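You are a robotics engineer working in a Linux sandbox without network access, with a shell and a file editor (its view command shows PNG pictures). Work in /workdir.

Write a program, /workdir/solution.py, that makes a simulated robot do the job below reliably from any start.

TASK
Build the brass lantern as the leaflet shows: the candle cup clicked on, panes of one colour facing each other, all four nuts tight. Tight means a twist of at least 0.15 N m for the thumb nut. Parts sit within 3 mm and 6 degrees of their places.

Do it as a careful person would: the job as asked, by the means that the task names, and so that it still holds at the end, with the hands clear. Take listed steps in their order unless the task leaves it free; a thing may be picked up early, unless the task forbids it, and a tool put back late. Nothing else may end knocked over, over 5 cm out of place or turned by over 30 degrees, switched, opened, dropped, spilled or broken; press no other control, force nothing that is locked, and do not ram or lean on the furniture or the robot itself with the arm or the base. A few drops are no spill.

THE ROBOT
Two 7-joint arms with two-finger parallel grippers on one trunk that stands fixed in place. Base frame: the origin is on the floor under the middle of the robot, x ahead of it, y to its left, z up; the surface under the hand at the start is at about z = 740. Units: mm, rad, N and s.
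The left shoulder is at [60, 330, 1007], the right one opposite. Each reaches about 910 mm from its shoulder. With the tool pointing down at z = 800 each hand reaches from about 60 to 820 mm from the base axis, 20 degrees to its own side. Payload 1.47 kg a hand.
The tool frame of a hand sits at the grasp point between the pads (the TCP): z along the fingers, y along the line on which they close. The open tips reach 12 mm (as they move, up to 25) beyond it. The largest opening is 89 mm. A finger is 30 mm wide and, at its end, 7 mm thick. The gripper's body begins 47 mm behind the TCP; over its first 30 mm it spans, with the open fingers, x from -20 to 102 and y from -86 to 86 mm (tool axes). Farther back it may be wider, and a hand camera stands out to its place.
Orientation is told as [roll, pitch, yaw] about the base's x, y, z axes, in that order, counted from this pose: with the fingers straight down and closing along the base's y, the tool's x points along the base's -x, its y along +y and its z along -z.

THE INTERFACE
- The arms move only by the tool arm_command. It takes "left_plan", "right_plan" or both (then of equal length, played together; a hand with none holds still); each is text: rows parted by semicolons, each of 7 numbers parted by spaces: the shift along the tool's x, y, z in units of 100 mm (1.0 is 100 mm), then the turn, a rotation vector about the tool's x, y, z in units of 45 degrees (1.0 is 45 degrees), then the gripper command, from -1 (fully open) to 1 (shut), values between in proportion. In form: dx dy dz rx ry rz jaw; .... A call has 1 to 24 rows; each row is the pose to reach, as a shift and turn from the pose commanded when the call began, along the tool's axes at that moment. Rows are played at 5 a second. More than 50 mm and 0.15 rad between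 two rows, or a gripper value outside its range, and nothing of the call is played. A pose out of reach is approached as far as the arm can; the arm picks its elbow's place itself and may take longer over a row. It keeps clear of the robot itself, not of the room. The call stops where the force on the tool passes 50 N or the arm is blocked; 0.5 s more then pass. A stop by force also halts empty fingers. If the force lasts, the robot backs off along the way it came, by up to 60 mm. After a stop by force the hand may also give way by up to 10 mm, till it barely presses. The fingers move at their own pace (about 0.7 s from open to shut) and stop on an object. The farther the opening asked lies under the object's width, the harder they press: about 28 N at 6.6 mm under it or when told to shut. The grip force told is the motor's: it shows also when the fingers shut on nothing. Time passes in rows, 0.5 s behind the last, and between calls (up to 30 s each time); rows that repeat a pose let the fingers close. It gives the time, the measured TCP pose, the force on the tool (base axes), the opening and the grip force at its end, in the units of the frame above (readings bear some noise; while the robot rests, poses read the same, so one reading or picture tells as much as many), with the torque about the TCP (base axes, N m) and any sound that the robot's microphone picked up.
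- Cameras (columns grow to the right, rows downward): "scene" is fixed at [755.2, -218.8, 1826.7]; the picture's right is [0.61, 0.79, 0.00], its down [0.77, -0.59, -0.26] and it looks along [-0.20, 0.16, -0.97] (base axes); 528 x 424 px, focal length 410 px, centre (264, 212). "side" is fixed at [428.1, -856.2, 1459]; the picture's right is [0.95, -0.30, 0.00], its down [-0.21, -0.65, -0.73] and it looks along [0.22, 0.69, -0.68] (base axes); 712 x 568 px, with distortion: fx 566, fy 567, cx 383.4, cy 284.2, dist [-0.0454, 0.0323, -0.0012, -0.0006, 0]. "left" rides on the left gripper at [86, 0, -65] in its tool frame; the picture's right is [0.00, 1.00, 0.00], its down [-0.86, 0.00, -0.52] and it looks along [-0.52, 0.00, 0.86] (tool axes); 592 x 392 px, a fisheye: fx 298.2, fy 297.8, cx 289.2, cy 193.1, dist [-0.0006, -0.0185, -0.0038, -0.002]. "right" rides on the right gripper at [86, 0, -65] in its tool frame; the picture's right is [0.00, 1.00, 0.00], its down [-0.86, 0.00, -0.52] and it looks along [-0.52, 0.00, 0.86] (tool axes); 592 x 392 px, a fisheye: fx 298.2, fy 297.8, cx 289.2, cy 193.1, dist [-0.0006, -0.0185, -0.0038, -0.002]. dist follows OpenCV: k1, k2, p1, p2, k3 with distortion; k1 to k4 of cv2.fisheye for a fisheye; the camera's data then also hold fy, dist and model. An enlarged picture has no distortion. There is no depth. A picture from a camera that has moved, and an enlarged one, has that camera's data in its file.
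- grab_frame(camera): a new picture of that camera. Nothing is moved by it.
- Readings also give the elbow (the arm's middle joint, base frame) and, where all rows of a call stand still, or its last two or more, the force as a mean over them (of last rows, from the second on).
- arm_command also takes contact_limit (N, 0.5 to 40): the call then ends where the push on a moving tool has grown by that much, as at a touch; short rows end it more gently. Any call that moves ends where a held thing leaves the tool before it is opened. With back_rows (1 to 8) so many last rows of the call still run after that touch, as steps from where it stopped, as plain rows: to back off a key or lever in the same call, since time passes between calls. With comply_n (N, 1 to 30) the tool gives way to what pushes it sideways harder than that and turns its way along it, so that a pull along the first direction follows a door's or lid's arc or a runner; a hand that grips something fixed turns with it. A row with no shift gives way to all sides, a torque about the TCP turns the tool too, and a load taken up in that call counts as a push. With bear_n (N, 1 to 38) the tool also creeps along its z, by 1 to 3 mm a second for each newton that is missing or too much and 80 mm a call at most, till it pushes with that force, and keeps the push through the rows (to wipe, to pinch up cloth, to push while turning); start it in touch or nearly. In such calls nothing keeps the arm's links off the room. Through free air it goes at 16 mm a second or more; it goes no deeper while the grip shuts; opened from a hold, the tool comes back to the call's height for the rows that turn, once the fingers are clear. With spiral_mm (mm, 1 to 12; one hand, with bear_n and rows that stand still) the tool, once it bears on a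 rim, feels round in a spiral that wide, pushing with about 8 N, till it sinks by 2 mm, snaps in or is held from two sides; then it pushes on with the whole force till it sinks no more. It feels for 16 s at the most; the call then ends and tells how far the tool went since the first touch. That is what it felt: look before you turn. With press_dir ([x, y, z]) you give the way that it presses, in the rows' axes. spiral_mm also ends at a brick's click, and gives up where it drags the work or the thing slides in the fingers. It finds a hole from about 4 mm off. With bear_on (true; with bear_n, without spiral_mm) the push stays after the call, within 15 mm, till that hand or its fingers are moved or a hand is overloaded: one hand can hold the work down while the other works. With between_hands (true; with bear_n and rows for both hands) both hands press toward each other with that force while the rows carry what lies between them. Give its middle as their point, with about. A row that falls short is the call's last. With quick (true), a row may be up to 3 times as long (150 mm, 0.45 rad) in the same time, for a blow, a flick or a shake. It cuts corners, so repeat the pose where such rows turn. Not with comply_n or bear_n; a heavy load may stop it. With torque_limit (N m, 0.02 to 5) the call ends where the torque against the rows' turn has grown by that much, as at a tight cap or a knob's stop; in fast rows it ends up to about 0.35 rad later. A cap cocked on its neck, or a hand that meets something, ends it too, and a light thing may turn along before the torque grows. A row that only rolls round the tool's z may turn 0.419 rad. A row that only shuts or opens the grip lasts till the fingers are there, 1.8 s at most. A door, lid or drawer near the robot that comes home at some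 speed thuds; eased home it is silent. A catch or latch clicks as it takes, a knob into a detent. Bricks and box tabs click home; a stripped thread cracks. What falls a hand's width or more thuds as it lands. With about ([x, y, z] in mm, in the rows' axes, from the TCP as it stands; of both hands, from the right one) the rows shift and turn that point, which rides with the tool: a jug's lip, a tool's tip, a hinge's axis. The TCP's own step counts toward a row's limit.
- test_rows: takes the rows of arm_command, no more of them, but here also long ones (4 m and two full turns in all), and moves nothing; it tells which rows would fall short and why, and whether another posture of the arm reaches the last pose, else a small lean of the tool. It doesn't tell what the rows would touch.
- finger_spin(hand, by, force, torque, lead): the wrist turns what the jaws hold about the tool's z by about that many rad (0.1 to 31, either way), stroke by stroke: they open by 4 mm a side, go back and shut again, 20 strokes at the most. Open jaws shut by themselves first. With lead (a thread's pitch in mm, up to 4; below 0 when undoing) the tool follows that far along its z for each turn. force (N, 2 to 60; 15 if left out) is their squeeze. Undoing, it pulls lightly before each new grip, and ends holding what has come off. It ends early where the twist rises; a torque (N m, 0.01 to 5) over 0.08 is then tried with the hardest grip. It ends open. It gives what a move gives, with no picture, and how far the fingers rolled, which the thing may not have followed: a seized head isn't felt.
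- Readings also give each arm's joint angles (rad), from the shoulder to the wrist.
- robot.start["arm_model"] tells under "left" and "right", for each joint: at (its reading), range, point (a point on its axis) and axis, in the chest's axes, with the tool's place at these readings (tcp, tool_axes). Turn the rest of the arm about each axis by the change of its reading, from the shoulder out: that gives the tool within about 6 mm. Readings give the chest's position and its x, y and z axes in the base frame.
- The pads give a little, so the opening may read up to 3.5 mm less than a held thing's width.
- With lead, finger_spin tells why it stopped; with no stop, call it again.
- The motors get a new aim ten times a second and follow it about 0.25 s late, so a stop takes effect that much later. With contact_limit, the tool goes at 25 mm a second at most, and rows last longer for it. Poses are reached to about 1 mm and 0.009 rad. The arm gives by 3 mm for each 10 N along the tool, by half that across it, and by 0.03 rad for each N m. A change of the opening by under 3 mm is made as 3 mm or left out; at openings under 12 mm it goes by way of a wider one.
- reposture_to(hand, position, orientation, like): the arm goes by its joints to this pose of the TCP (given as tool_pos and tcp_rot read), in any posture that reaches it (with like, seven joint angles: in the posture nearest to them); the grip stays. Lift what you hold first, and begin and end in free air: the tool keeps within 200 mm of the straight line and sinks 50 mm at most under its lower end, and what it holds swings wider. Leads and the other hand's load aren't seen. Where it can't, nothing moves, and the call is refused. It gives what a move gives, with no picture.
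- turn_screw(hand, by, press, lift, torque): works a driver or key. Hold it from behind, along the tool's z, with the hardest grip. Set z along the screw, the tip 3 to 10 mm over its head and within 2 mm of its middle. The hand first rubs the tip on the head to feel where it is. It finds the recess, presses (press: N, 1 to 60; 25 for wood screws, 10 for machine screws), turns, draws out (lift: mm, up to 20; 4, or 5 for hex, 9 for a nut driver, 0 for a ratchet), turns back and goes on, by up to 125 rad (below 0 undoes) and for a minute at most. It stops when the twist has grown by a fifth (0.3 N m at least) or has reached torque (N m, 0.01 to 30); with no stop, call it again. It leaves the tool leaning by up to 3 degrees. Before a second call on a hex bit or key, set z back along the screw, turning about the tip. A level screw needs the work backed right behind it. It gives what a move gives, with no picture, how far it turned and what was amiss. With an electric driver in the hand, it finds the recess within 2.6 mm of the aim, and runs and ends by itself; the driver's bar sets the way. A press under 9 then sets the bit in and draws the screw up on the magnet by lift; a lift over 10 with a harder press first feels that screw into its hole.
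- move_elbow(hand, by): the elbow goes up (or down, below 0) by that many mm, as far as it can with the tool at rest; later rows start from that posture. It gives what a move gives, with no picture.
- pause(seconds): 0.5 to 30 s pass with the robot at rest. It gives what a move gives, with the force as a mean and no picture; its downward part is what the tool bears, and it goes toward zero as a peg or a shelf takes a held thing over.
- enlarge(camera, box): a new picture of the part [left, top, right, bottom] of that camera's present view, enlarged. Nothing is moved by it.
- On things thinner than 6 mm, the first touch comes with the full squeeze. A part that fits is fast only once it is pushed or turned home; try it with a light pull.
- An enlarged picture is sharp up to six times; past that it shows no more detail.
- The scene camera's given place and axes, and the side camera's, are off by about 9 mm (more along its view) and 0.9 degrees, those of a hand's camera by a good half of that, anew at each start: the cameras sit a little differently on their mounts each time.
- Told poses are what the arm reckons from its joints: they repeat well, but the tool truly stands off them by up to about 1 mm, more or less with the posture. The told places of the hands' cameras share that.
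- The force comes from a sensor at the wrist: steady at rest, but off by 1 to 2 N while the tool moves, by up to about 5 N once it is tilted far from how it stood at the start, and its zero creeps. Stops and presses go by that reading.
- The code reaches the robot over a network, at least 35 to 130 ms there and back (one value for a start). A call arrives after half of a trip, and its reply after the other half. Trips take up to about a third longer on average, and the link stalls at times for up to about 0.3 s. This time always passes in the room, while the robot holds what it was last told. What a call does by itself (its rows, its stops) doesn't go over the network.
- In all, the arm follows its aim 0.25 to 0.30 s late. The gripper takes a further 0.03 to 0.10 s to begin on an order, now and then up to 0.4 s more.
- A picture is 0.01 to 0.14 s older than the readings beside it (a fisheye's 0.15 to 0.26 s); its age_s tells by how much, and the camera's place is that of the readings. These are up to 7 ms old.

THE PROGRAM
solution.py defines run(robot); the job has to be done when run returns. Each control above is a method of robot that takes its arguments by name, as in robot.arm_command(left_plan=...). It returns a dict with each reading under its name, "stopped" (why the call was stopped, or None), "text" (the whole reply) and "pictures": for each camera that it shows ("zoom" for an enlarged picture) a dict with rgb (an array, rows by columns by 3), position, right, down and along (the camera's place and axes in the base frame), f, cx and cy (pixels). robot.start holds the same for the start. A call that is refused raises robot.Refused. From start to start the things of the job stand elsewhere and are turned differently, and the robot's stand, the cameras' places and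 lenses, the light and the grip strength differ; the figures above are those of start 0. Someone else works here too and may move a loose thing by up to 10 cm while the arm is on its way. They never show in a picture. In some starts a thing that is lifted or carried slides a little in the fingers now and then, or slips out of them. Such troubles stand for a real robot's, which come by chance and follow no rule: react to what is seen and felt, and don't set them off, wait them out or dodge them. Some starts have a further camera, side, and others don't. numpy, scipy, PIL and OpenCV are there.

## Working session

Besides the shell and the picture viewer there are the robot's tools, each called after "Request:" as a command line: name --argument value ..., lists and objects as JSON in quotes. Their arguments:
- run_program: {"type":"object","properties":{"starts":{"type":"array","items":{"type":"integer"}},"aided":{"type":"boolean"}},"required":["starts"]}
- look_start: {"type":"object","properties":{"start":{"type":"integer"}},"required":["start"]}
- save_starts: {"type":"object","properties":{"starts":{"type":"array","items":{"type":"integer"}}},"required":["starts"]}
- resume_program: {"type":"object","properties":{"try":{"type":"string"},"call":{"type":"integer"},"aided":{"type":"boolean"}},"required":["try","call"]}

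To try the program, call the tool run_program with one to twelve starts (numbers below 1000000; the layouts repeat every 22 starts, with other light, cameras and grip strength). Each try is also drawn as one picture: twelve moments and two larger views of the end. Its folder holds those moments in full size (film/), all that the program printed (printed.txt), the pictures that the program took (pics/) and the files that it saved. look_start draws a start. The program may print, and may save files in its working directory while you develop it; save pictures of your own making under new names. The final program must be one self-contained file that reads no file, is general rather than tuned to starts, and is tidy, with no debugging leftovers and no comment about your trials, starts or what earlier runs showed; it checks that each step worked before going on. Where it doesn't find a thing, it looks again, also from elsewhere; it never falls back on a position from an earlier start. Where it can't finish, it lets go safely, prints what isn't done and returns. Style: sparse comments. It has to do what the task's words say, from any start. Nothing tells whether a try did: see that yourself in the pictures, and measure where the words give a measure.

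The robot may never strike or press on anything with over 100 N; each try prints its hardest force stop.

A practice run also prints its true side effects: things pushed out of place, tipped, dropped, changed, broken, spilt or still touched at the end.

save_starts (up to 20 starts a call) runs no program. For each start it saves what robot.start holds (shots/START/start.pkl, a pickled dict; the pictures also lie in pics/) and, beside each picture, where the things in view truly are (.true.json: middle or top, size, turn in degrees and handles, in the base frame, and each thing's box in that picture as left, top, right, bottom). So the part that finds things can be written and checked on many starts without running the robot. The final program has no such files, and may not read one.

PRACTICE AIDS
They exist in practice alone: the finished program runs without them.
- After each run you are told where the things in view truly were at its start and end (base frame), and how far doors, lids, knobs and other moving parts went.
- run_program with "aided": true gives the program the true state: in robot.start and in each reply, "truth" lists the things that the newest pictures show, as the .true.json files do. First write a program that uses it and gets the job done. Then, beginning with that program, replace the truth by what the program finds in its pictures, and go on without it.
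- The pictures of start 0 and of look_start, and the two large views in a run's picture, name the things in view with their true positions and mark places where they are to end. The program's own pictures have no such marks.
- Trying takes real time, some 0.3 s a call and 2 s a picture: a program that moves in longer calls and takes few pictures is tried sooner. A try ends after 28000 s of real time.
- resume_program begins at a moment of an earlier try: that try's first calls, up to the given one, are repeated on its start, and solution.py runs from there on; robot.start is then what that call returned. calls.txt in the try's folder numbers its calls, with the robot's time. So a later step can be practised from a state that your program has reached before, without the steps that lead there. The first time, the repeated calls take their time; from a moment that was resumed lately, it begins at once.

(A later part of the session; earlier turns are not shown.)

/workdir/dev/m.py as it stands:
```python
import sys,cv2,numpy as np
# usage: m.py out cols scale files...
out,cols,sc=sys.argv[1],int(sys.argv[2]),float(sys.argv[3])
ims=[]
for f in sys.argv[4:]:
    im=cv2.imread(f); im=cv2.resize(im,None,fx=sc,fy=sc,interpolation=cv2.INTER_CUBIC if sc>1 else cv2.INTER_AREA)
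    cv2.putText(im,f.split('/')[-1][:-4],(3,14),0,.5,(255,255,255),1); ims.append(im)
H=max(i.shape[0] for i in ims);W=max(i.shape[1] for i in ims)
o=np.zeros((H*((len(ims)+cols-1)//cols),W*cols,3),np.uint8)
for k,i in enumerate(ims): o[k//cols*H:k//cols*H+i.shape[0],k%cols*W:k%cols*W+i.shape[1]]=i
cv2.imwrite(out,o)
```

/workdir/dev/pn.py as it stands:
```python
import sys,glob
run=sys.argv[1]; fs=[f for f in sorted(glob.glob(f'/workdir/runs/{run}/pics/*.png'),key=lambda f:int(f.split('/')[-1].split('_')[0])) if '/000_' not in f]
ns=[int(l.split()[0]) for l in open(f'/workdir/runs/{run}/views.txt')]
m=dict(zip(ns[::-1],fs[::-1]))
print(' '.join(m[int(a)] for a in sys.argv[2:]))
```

```bash
cd /workdir; awk '/STEP 17 /,/MISHAP 409/' runs/016_start11/log.txt | grep -v "===\|feel" | sed 's/ T\[[^]]*\]//; s/ tilt 0 z.*//;s/ doubt.*//; s/ e\[.*//' | cut -c1-330 | tail -22; echo; awk '/STEP 16 /,/MISHAP 425/' runs/016_start4/log.txt | grep -v "===\|feel\|   P " | sed 's/ T\[[^]]*\]//; s/ tilt 0 z.*//;s/ doubt.*//; s/ e\[.*//' | cut -c1-300 > v/x.txt; grep -n "MISHAP" v/x.txt; grep -B12 "MISHAP 379" v/x.txt; tail -14 v/x.txt
```

```text
  #401 723s/1120 l arm_c n10  -> [456.5, 271.9, 1039.5] F[-1.0, 1.4, -1.6] op18.6/0.1 q[0.4, -0.6, -0.3, 2.6, 0.3, 0.7, 0.1] 
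  lantern [569.5, -9.6, 741.8] R[-0.1, -0.1, 28.5] score 0.66 step [1.5, -0.9, 1.0] [-0.12, -0.04, 0.02] truth d[-0.4, -0.4, 0.9] yaw 119.0
  lantern [567.4, -10.8, 740.3] R[-0.1, 0.1, 28.4] score 0.63 step [-2.2, -0.0, -1.5] [-0.09, 0.08, -0.07] truth d[1.4, -0.5, 1.8] yaw 119.0
  load score [0.49, 0.45] step [-0.93, 0.13, 0.86] [0.0, -0.43, 0.14]
  #403 724s/1124 r arm_c n2  -> [493.9, 24.8, 924.7] F[-0.8, 0.3, -0.4] op24.7/27.7 q[1.3, 1.0, -0.3, 1.2, -0.9, 1.8, -0.9] 
  #404 726s/1127 r arm_c n6 {'contact_limit': 12} -> [493.0, 25.2, 908.8] F[-3.2, -0.1, 4.3] op24.7/27.6 q[1.3, 1.0, -0.3, 1.2, -0.9, 1.8, -0.9] 
  #405 727s/1132 r arm_c n4 {'contact_limit': 5} -> [493.0, 25.2, 908.8] F[-0.8, 0.2, 0.7] op24.3/27.8 q[1.3, 1.0, -0.3, 1.2, -0.9, 1.8, -0.9] ['stopped in row 3']
  lower -> None 8.1s
  #406 728s/1134 r arm_c n1  -> [494.1, 24.8, 908.5] F[-0.6, 0.0, 0.5] op40.3/0.1 q[1.3, 1.0, -0.3, 1.2, -0.9, 1.8, -0.9] 
  #407 730s/1136 r arm_c n9  -> [494.3, 24.4, 1023.9] F[-0.8, 0.2, 0.1] op40.3/0.0 q[1.3, 0.8, -0.3, 1.2, -0.9, 1.9, -1.1] ['right hand out of reach, approached as far as the arm can: row 6 (row 6: the arm would meet the other arm; short by 15.0 mm and 0.0 rad)']
MISHAP 407 try 1 the right hand was stopped: fell short
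  #408 731s/1136 r arm_c n4  -> [494.3, 24.1, 1024.6] F[-0.8, 0.1, 0.0] op40.3/0.0 q[1.3, 0.8, -0.3, 1.2, -0.9, 1.9, -1.1] ['right hand out of reach, approached as far as the arm can: row 1 (row 1: the arm would meet the other arm; short by 14.0 mm and 0.0 rad)']
  !! recover the right hand was stopped: fell short
MISHAP 408 try 2 the right hand was stopped: fell short
  #409 732s/1137 r arm_c n4  -> [494.4, 24.1, 1024.5] F[-1.0, 0.0, 0.2] op40.3/0.1 q[1.3, 0.8, -0.3, 1.2, -0.9, 1.9, -1.1] ['right hand out of reach, approached as far as the arm can: row 1 (row 1: the arm would meet the other arm; short by 15.0 mm and 0.0 rad)']
  !! recover the right hand was stopped: fell short
MISHAP 409 try 3 the right hand was stopped: fell short
STEP 17 put_down ()
STEP 17 stand_clear ()
  #417 743s/1148 r arm_c n19  -> [418.1, -224.6, 1021.4] F[-0.6, 0.0, 0.2] op40.3/0.0 q[1.2, -0.4, -0.5, 2.3, -0.8, 1.5, 0.3] 
  #418 747s/1151 r arm_c n19  -> [351.6, -441.3, 1018.1] F[-0.4, -0.1, 0.3] op40.3/0.0 q[0.7, -0.9, -0.8, 2.4, -0.6, 1.5, 0.7] 
  #419 750s/1153 l arm_c n10  -> [349.1, 440.0, 1020.9] F[-0.1, -0.4, 0.1] op18.6/0.1 q[0.0, -0.6, -0.3, 2.4, -0.2, 1.3, 0.3] 

16:MISHAP 379 try 1 the lantern is not where it was
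77:MISHAP 423 try 1 the lantern is not where it was
80:MISHAP 424 try 2 the right hand was stopped: fell short
83:MISHAP 425 try 3 the right hand was stopped: fell short
  #370 646s/1028 r arm_c n24  -> [624.2, -548.8, 833.6] F[-0.3, -0.3, 0.4] op41.6/0.0 q[-0.4, 1.0, -0.0, 1.0, 0.0, 1.6, 0.0] 
  sight nut [577.9, -530.7, 761.6] R[79.8, 49.9, 49.8] scores [0.64, 0.64, 0.64, 0.64] 
  #372 647s/1031 r arm_c n2  -> [616.9, -549.5, 819.0] F[-0.4, -0.3, 0.3] op41.6/0.0 q[-0.4, 0.9, -0.0, 1.0, 0.0, 1.5, 0.1] 
  #373 650s/1034 r arm_c n8 {'contact_limit': 4} -> [605.6, -543.4, 782.1] F[0.2, -0.2, 0.4] op41.6/0.1 q[-0.4, 0.9, -0.0, 1.2, 0.0, 1.4, 0.1] 
  #374 651s/1037 r arm_c n1  -> [605.7, -543.4, 782.1] F[0.6, -0.2, 0.9] op24.8/28.5 q[-0.4, 0.9, -0.0, 1.2, 0.0, 1.4, 0.1] 
  take -> ('right', '[-20.4, -0.0, 28.2] R[-83.7, 83.7, -58.6]') 16.4s
  #375 652s/1039 r arm_c n3  -> [605.0, -543.4, 817.4] F[-0.2, -0.5, -0.3] op24.8/28.4 q[-0.4, 0.9, -0.0, 1.2, 0.0, 1.5, 0.1] 
  #376 657s/1048 r arm_c n20  -> [622.2, -313.5, 990.9] F[0.1, -0.4, -0.4] op24.8/28.3 q[-0.4, 0.8, 0.4, 0.9, 0.3, 1.9, -0.8] 
  #377 662s/1056 r arm_c n20  -> [644.8, -67.1, 934.9] F[-0.2, -0.2, -0.3] op24.8/27.7 q[-0.3, 1.1, 0.8, 1.1, 0.5, 1.4, -1.9] 
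  !! lantern_in the lantern is not where it was
  lantern [565.9, -59.5, 740.8] R[-0.1, 0.0, 53.6] score 0.26 step [0.2, 0.5, 0.2] [-0.11, 0.1, 0.11] truth d[-0.9, 1.3, 0.6] yaw -126.0
  !! measure the lantern is not where it was
MISHAP 379 try 1 the lantern is not where it was
  #419 736s/1173 r arm_c n23  -> [532.6, -334.7, 981.3] F[-0.3, -0.6, -0.3] op24.8/27.5 q[0.6, 0.1, -0.3, 2.0, -0.7, 1.3, 0.6] 
  #420 741s/1180 r arm_c n22  -> [492.5, -51.9, 934.9] F[-0.1, 0.0, -0.4] op24.8/28.1 q[0.9, 0.7, -0.0, 1.3, -0.7, 1.9, -0.7] 
  #422 744s/1185 l arm_c n10  -> [452.5, 226.5, 1038.1] F[0.8, 0.7, -0.3] op18.7/0.0 q[0.5, -0.6, -0.3, 2.6, 0.2, 0.7, 0.3] ['left hand out of reach, approached as far as the arm can: row 8 (row 8: the arm would meet the other arm; short by 6.0 mm and 0.017 rad)']
  lantern [566.8, -60.7, 740.8] R[-0.0, -0.1, 53.2] score 0.58 step [-0.2, -1.0, 0.8] [-0.09, -0.12, -0.03] truth d[-1.1, 1.1, 0.0] yaw -126.0
  !! lantern_in the lantern is not where it was
  lantern [566.6, -60.8, 740.8] R[0.0, 0.0, 53.2] score 0.00 step [0.0, 0.0, 0.0] [0.0, 0.0, 0.0] truth d[-0.3, 0.2, 0.8] yaw -126.0
  !! measure the lantern is not where it was
MISHAP 423 try 1 the lantern is not where it was
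  #424 745s/1188 r arm_c n7  -> [492.8, -51.8, 954.6] F[-0.5, -0.1, -0.3] op24.8/28.3 q[0.9, 0.7, -0.0, 1.3, -0.7, 1.9, -0.8] ['right hand out of reach, approached as far as the arm can: row 2 (row 2: the arm would meet the other arm; short by 11.0 mm and 0.0 rad)']
  !! recover the right hand was stopped: fell short
MISHAP 424 try 2 the right hand was stopped: fell short
  #425 746s/1189 r arm_c n6  -> [492.7, -51.8, 954.3] F[-0.6, -0.1, -0.2] op24.8/27.8 q[0.9, 0.7, -0.0, 1.3, -0.7, 1.9, -0.8] ['right hand out of reach, approached as far as the arm can: row 1 (row 1: the arm would meet the other arm; short by 13.0 mm and 0.0 rad)']
  !! recover the right hand was stopped: fell short
MISHAP 425 try 3 the right hand was stopped: fell short
```

```bash
cd /workdir; ls runs/016_start5/d3[4-6]*load* runs/016_start7/d49*load* runs/016_start12/d46*load* | tr '\n' ' '; python3 dev/m.py v/a.png 4 0.66 runs/016_start4/d379_lantern0.jpg $(python3 dev/pn.py 016_start4 379) runs/016_start5/d339_load0.jpg runs/016_start5/d339_load1.jpg runs/016_start7/d491_load0.jpg runs/016_start7/d491_load1.jpg runs/016_start12/d467_load0.jpg runs/016_start12/d467_load1.jpg
```

```text
runs/016_start12/d467_load0.jpg runs/016_start12/d467_load1.jpg runs/016_start5/d345_load0.jpg runs/016_start5/d345_load1.jpg runs/016_start5/d351_load0.jpg runs/016_start5/d351_load1.jpg runs/016_start5/d357_load0.jpg runs/016_start5/d357_load1.jpg runs/016_start7/d491_load0.jpg runs/016_start7/d491_load1.jpg runs/016_start7/d497_load0.jpg runs/016_start7/d497_load1.jpg 
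```

View /workdir/v/a.png

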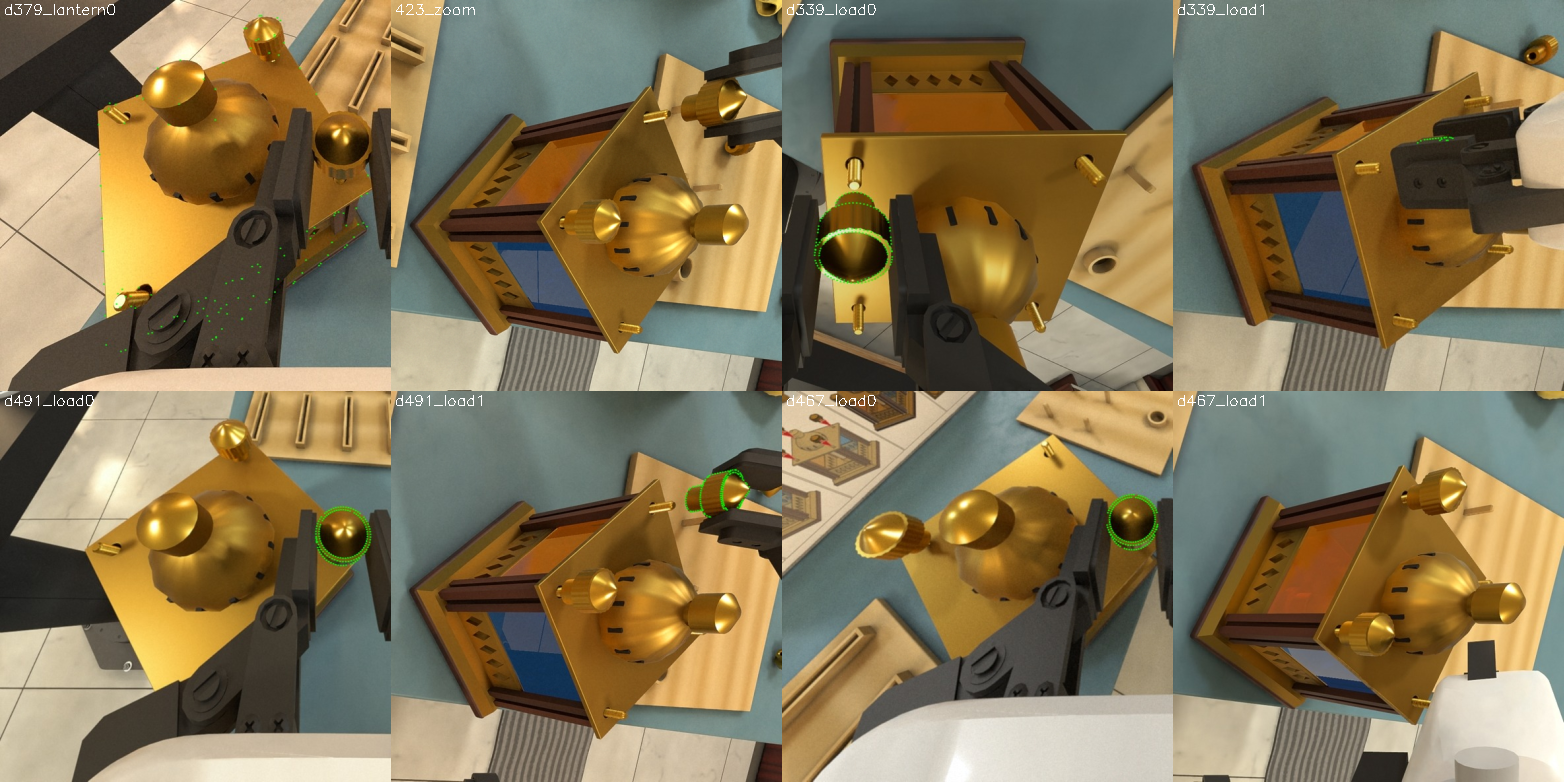

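```bash
cd /workdir; wc -l src/*.py dev/*.py
```

```text
    76 src/a_base.py
    82 src/b_shape.py
   136 src/c_parts.py
   200 src/d_fit.py
   232 src/e_hand.py
   236 src/f_find.py
   151 src/g_plan.py
   690 src/h_job.py
    35 dev/ba.py
    44 dev/cam.py
    30 dev/d1.py
    59 dev/d2.py
    21 dev/d3.py
    17 dev/d4.py
    33 dev/dbg.py
    12 dev/dbg0.py
    39 dev/dims.py
    60 dev/e1.py
    30 dev/e2.py
    10 dev/e3.py
    22 dev/e4.py
     5 dev/e5.py
    21 dev/e6.py
    19 dev/e7.py
     9 dev/ed.py
    11 dev/m.py
    57 dev/off.py
    11 dev/ortho.py
     5 dev/pn.py
    12 dev/t1.py
     7 dev/t10.py
    10 dev/t11.py
    12 dev/t12.py
    13 dev/t13.py
    15 dev/t14.py
    23 dev/t15.py
     9 dev/t16.py
    32 dev/t17.py
     7 dev/t18.py
     8 dev/t19.py
    38 dev/t2.py
    17 dev/t20.py
     8 dev/t3.py
    29 dev/t4.py
    33 dev/t5.py
    12 dev/t6.py
    46 dev/t7.py
    25 dev/t8.py
    11 dev/t9.py
   124 dev/trace.py
    41 dev/x0.py
    73 dev/x1.py
  2958 total
```

```bash
cd /workdir; cat src/a_base.py src/b_shape.py src/c_parts.py
```

```text
"""Builds the brass lantern: cup, candle, posts, pierced panels, panes, roof, thumb nuts."""
from collections import namedtuple
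from contextlib import suppress
from copy import copy
from functools import lru_cache
from itertools import product

import cv2
import numpy as np
from numpy.linalg import inv, norm
from scipy.optimize import least_squares
from scipy.spatial import ConvexHull, cKDTree
from scipy.spatial.transform import Rotation

TABLE = 740.0
BOARD = 749.0
X, Y, Z = np.eye(3)
DEG = np.pi / 180
RANDOM = np.random.default_rng(0)


# ---------------------------------------------------------------- geometry

def rot(vector):
    return Rotation.from_rotvec(vector).as_matrix()


def rotvec(R):
    return Rotation.from_matrix(R[:3, :3]).as_rotvec()


def frame(p=(0, 0, 0), R=np.eye(3)):
    T = np.eye(4)
    T[:3, :3], T[:3, 3] = R, p
    return T


def shift(x=0.0, y=0.0, z=0.0):
    return frame((x, y, z))


def turn(axis, angle):
    return frame(R=rot(axis * angle))


def apply(T, points):
    return np.asarray(points, float) @ T[:3, :3].T + T[:3, 3]


def unit(v):
    return v / (norm(v, axis=-1, keepdims=True) + 1e-12)


def dot(a, b):
    return (a * b).sum(-1)


def wrap(angle, period=2 * np.pi):
    return (angle + period / 2) % period - period / 2


def heading(v):
    return np.arctan2(v[1], v[0])


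def upright(T, height=0.0):
    """The pose without its tilt, taken out about the point at that height."""
    return frame(apply(T, height * Z) - height * Z) @ turn(Z, heading(T[:3, 0]))


def between(a, b):
    """The shortest rotation vector that takes direction a to direction b."""
    axis = np.cross(a, b)
    return unit(axis) * np.arctan2(norm(axis), a @ b)


# ---------------------------------------------------------------- shapes

class Shape:
    """Convex solids for hiding and clearance, and points on edges for fitting to pictures."""

    def __init__(self, spacing=1.5):
        self.spacing = spacing
        self.solids, self.rows = [], []

    def line(self, a, b, left, right=None, smooth=False):
        a, b = np.asarray(a, float), np.asarray(b, float)
        count = int(norm(b - a) / self.spacing + 0.8)
        for t in (np.arange(count) + 0.5) / count:
            self.rows.append([*(a + (b - a) * t), *unit(b - a), *left, *(left if right is None else right), smooth])

    def loop(self, points, normal):
        for a, b in zip(points, np.roll(points, -1, 0)):
            self.line(a, b, normal)

    def stack(self, levels, edges=True):
        """A solid through a pile of polygons, each counter-clockwise seen from the next."""
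        levels = np.asarray(levels, float)
        axis = unit(np.cross(levels[0, 1] - levels[0, 0], levels[0, 2] - levels[0, 1]))
        along = np.roll(levels, -1, 1) - levels
        faces = unit(np.cross(along[:-1], levels[1:] - levels[:-1]))
        count = levels.shape[1]
        for low, high, sides in zip(levels, levels[1:], faces):
            if (high[0] - low[0]) @ axis > 0.01:
                step = max(1, count // 16)
                normals = np.vstack([sides[::step], -axis, axis])
                corners = np.vstack([low[::step], high[::step]])
                self.solids.append((normals, (np.vstack([low, high]) @ normals.T).max(0), corners))
        if edges:
            caps = np.concatenate([np.tile(-axis, (1, count, 1)), faces, np.tile(axis, (1, count, 1))])
            for i, level in enumerate(levels):
                for j in range(count):
                    under, over = caps[i, j], caps[i + 1, j]
                    self.line(level[j], level[j] + along[i, j], under, over, under @ over > 0.9)
                    if i < len(faces):
                        beside = faces[i, j - 1]
                        self.line(level[j], levels[i + 1, j], beside, over, beside @ over > 0.8)
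        return self

    def lathe(self, profile, sides=32, at=(0, 0), edges=True):
        return self.stack([polygon(r, z, sides, at) for r, z in profile], edges)

    def box(self, low, high, edges=False):
        (a, b, c), (d, e, f) = np.minimum(low, high), np.maximum(low, high)
        return self.stack([[(a, b, z), (d, b, z), (d, e, z), (a, e, z)] for z in (c, f)], edges)

    def done(self):
        rows = np.array(self.rows, float).reshape(-1, 13)
        self.points, self.tangents, self.left, self.right = (rows[:, i:i + 3] for i in (0, 3, 6, 9))
        self.smooth = rows[:, 12] > 0
        self.corners = np.vstack([solid[2] for solid in self.solids])
        halves = np.vstack([(c + np.roll(c, k, 0)) / 2 for _, _, c in self.solids for k in (1, len(c) // 2)])
        self.hull = np.vstack([self.corners, halves, self.points[::4]])
        self.middle = (self.corners.min(0) + self.corners.max(0)) / 2
        self.radius = norm(self.corners - self.middle, axis=1).max()
        return self

    def hides(self, eye, points):
        hidden = np.zeros(len(points), bool)
        for normals, offsets, _ in self.solids:
            gap = offsets - 0.15 - normals @ eye
            rate = (points - eye) @ normals.T
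            with np.errstate(divide="ignore", invalid="ignore"):
                t = gap / rate
            enter = np.where(rate < 0, t, 0).max(1)
            hidden |= np.maximum(enter, 0) < np.minimum(np.where(rate > 0, t, 1).min(1), 1)
        return hidden

    def distance(self, points):
        return np.min([(points @ normals.T - offsets).max(1) for normals, offsets, _ in self.solids], 0)


def polygon(r, z, sides=32, at=(0, 0)):
    angles = (np.arange(sides) + 0.5) * 2 * np.pi / sides
    r = r / np.cos(np.pi / sides) if sides == 4 else r
    return np.c_[at[0] + r * np.cos(angles), at[1] + r * np.sin(angles), np.full(sides, z)]


RODS = np.array([(50, 50), (50, -50), (-50, 50), (-50, -50)], float)
RING, PEGS = (-85, 72), list(product((5, 75), (67, 133)))
HOLDERS = [(x, y) for x in (-99, -33, 33, 99) for y in (-60, 60)]
FLOOR_Z, POST_TOP_Z, ROOF_TOP_Z, ROD_TOP_Z = 24.0, 134.0, 137.0, 152.0


def foot_shape():
    shape = Shape(2).lathe([(69.9, 3.2), (69.9, 9.2)], 4).lathe([(68.1, 12.1), (63, FLOOR_Z)], 4)
    shape.box((-60, -60, 0), (60, 60, 12))
    for at in RODS:
        shape.lathe([(3, FLOOR_Z), (3, 131.8)], 4, at).lathe([(3, 131.8), (3, 150.4), (2, ROD_TOP_Z)], 16, at)
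    return shape.lathe([(4, FLOOR_Z), (4, 31.8), (2.8, 33)], 16).done()


def cup_shape():
    shape = Shape().lathe([(19, 0), (19, 10)]).lathe([(13.5, 10), (13.5, 27)])
    shape.loop(polygon(11.9, 27), Z)
    return shape.done()


def post_shape():
    shape = Shape().lathe([(9, 0), (9, 110)], 4, edges=False)
    for quarter in range(4):
        R = rot(Z * quarter * np.pi / 2)
        shape.line(R @ [9, 9, 0], R @ [9, 9, 110], R @ X, R @ Y)
        for side in (1, -1):
            shape.line(R @ [9, 2 * side, 5], R @ [9, 2 * side, 105], R @ X)
        for z, out in ((0, -Z), (110, Z)):
            shape.line(R @ [5.5, -3.75, z], R @ [5.5, 3.75, z], out)
            shape.line(R @ [4.45, -4.45, z], R @ [4.45, 4.45, z], out)
            for side in (1, -1):
                mouth = R @ [9, 3.75 * side, z]
                shape.line(mouth, R @ [9, 9 * side, z], R @ X, out)
                shape.line(mouth, R @ [9, 2 * side, z] - 5 * out, R @ X)
                shape.line(mouth, R @ [5.5, 3.75 * side, z], out)
    return shape.done()


def sheet_shape(height, pierced):
    outline = [(-42.5, 0), (42.5, 0), (44, 5), (44, height - 5),
               (42.5, height), (-42.5, height), (-44, height - 5), (-44, 5)]
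    shape = Shape(2).stack([[(x, y, z) for x, z in outline] for y in (1.5, -1.5)])
    for x in np.arange(-28, 29, 14) if pierced else ():
        for y in (1.5, -1.5):
            shape.loop(np.array([(x - 4.5, y, 18), (x, y, 8), (x + 4.5, y, 18), (x, y, 28)]), unit(y * Y))
    return shape.done()


def roof_shape():
    shape = Shape(2).lathe([(64, 0), (64, 3)], 4)
    for at in RODS:
        shape.loop(polygon(4, 3, 16, at), Z)
    shape.lathe([(34, 3), (33.5, 20), (30, 30), (23, 38), (11, 45)], 16, edges=False)
    return shape.lathe([(12, 45), (12, 67.3), (6, 72), (0.5, 74)]).done()


def nut_shape():
    shape = Shape().lathe([(7.4, 0), (7.4, 12)]).lathe([(12.4, 12), (12.4, 24)]).lathe([(11, 24), (1, 33)])
    shape.loop(polygon(3.8, 0, 16), -Z)
    return shape.done()


def board_shape():
    shape = Shape(3).box((-125, -160, 0), (125, 160, 9), edges=True).lathe([(14.5, 9), (14.5, 22)], 16, RING)
    shape.loop(polygon(11, 22, 16, RING), Z)
    for at in PEGS:
        shape.lathe([(3, 9), (3, 45)], 4, at, edges=False)
    return shape.done()


def rack_shape():
    shape = Shape(4).box((-125, -125, 0), (125, 125, 9), edges=True)
    for x, y in HOLDERS:
        shape.box((x - 6, y - 49, 9), (x + 6, y + 49, 23), edges=True)
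    return shape.done()


SHAPES = {
    "foot": foot_shape(), "cup": cup_shape(), "post": post_shape(), "roof": roof_shape(),
    "candle": Shape().lathe([(8.5, 0), (10.5, 2), (10.5, 58), (8.5, 60)]).done(),
    "panel": sheet_shape(36, True), "pane": sheet_shape(72, False),
    "nut": nut_shape(), "board": board_shape(), "rack": rack_shape(),
}


def merged(items):
    """One shape out of several (shape, pose) pairs."""
    whole = Shape()
    whole.rows = np.vstack([np.c_[apply(T, s.points), np.hstack([v @ T[:3, :3].T for v in (s.tangents, s.left, s.right)]),
                                  s.smooth] for s, T in items])
    for shape, T in items:
        for normals, offsets, corners in shape.solids:
            turned = normals @ T[:3, :3].T
            whole.solids.append((turned, offsets + turned @ T[:3, 3], apply(T, corners)))
    return whole.done()


def tip_depth(opening):
    """How far the fingertips reach beyond the TCP."""
    return np.sqrt(55 ** 2 - (opening / 2 - 9) ** 2) - 29.9


@lru_cache(maxsize=None)
def gripper_shape(opening):
    shape, tip, y = Shape(), tip_depth(opening), opening / 2
    for side in (1, -1):
        shape.box((-15, side * y, tip - 38), (15, side * (y + 7), tip))
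        shape.box((-9, side * y, tip - 38), (9, side * (y + 13), tip - 9))
        link = [(y + 1, tip - 37), (y + 16, tip - 38), (51 + 0.8 * y, tip - 60 - 0.4 * y),
                (51 + 0.8 * y, tip - 74 - 0.3 * y), (45, -92), (min(y + 1, 22), -47)]
        shape.stack([[(x, side * v, z) for v, z in link[::-side]] for x in (16, -16)], edges=False)
    shape.stack([[(-x, -51, z), (x, -51, z), (x, 51, z), (-x, 51, z)] for x, z in ((38, -155), (24, -47))], edges=False)
    shape.lathe([(95, -300), (95, -215), (48, -190), (48, -155)], 8, edges=False)
    for half, outline in ((15, [(72, -78), (97, -64), (108, -88), (88, -102)]),
                          (6, [(32, -114), (78, -86), (84, -96), (32, -128)])):
        shape.stack([[(x, v, z) for x, z in outline] for v in (-half, half)], edges=False)
    return shape.done()


@lru_cache(maxsize=None)
def finger_shape(opening):
    """What of the gripper can hide things from its own camera."""
    shape = Shape()
    shape.solids = gripper_shape(opening).solids[:7]
    return shape.done()


def finger_outline():
    """The edges of the wide open fingers that their camera sees against the room."""
    shape, y = Shape(0.7).box((-1, -1, -1), (1, 1, 1)), 44.42
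    for side in (1, -1):
        for line in (((15, y + 6.9, 2), (15, y + 6.9, 8)), ((15, y + 2, 9.7), (15, y + 5.5, 9.7)),
                     ((-10, y, 10.5), (10, y, 10.5)), ((-15.1, y, -20), (-15.1, y, 7))):
            shape.line(*np.array(line) * [1, side, 1], X)
    shape.done().radius = 50
    return shape
```

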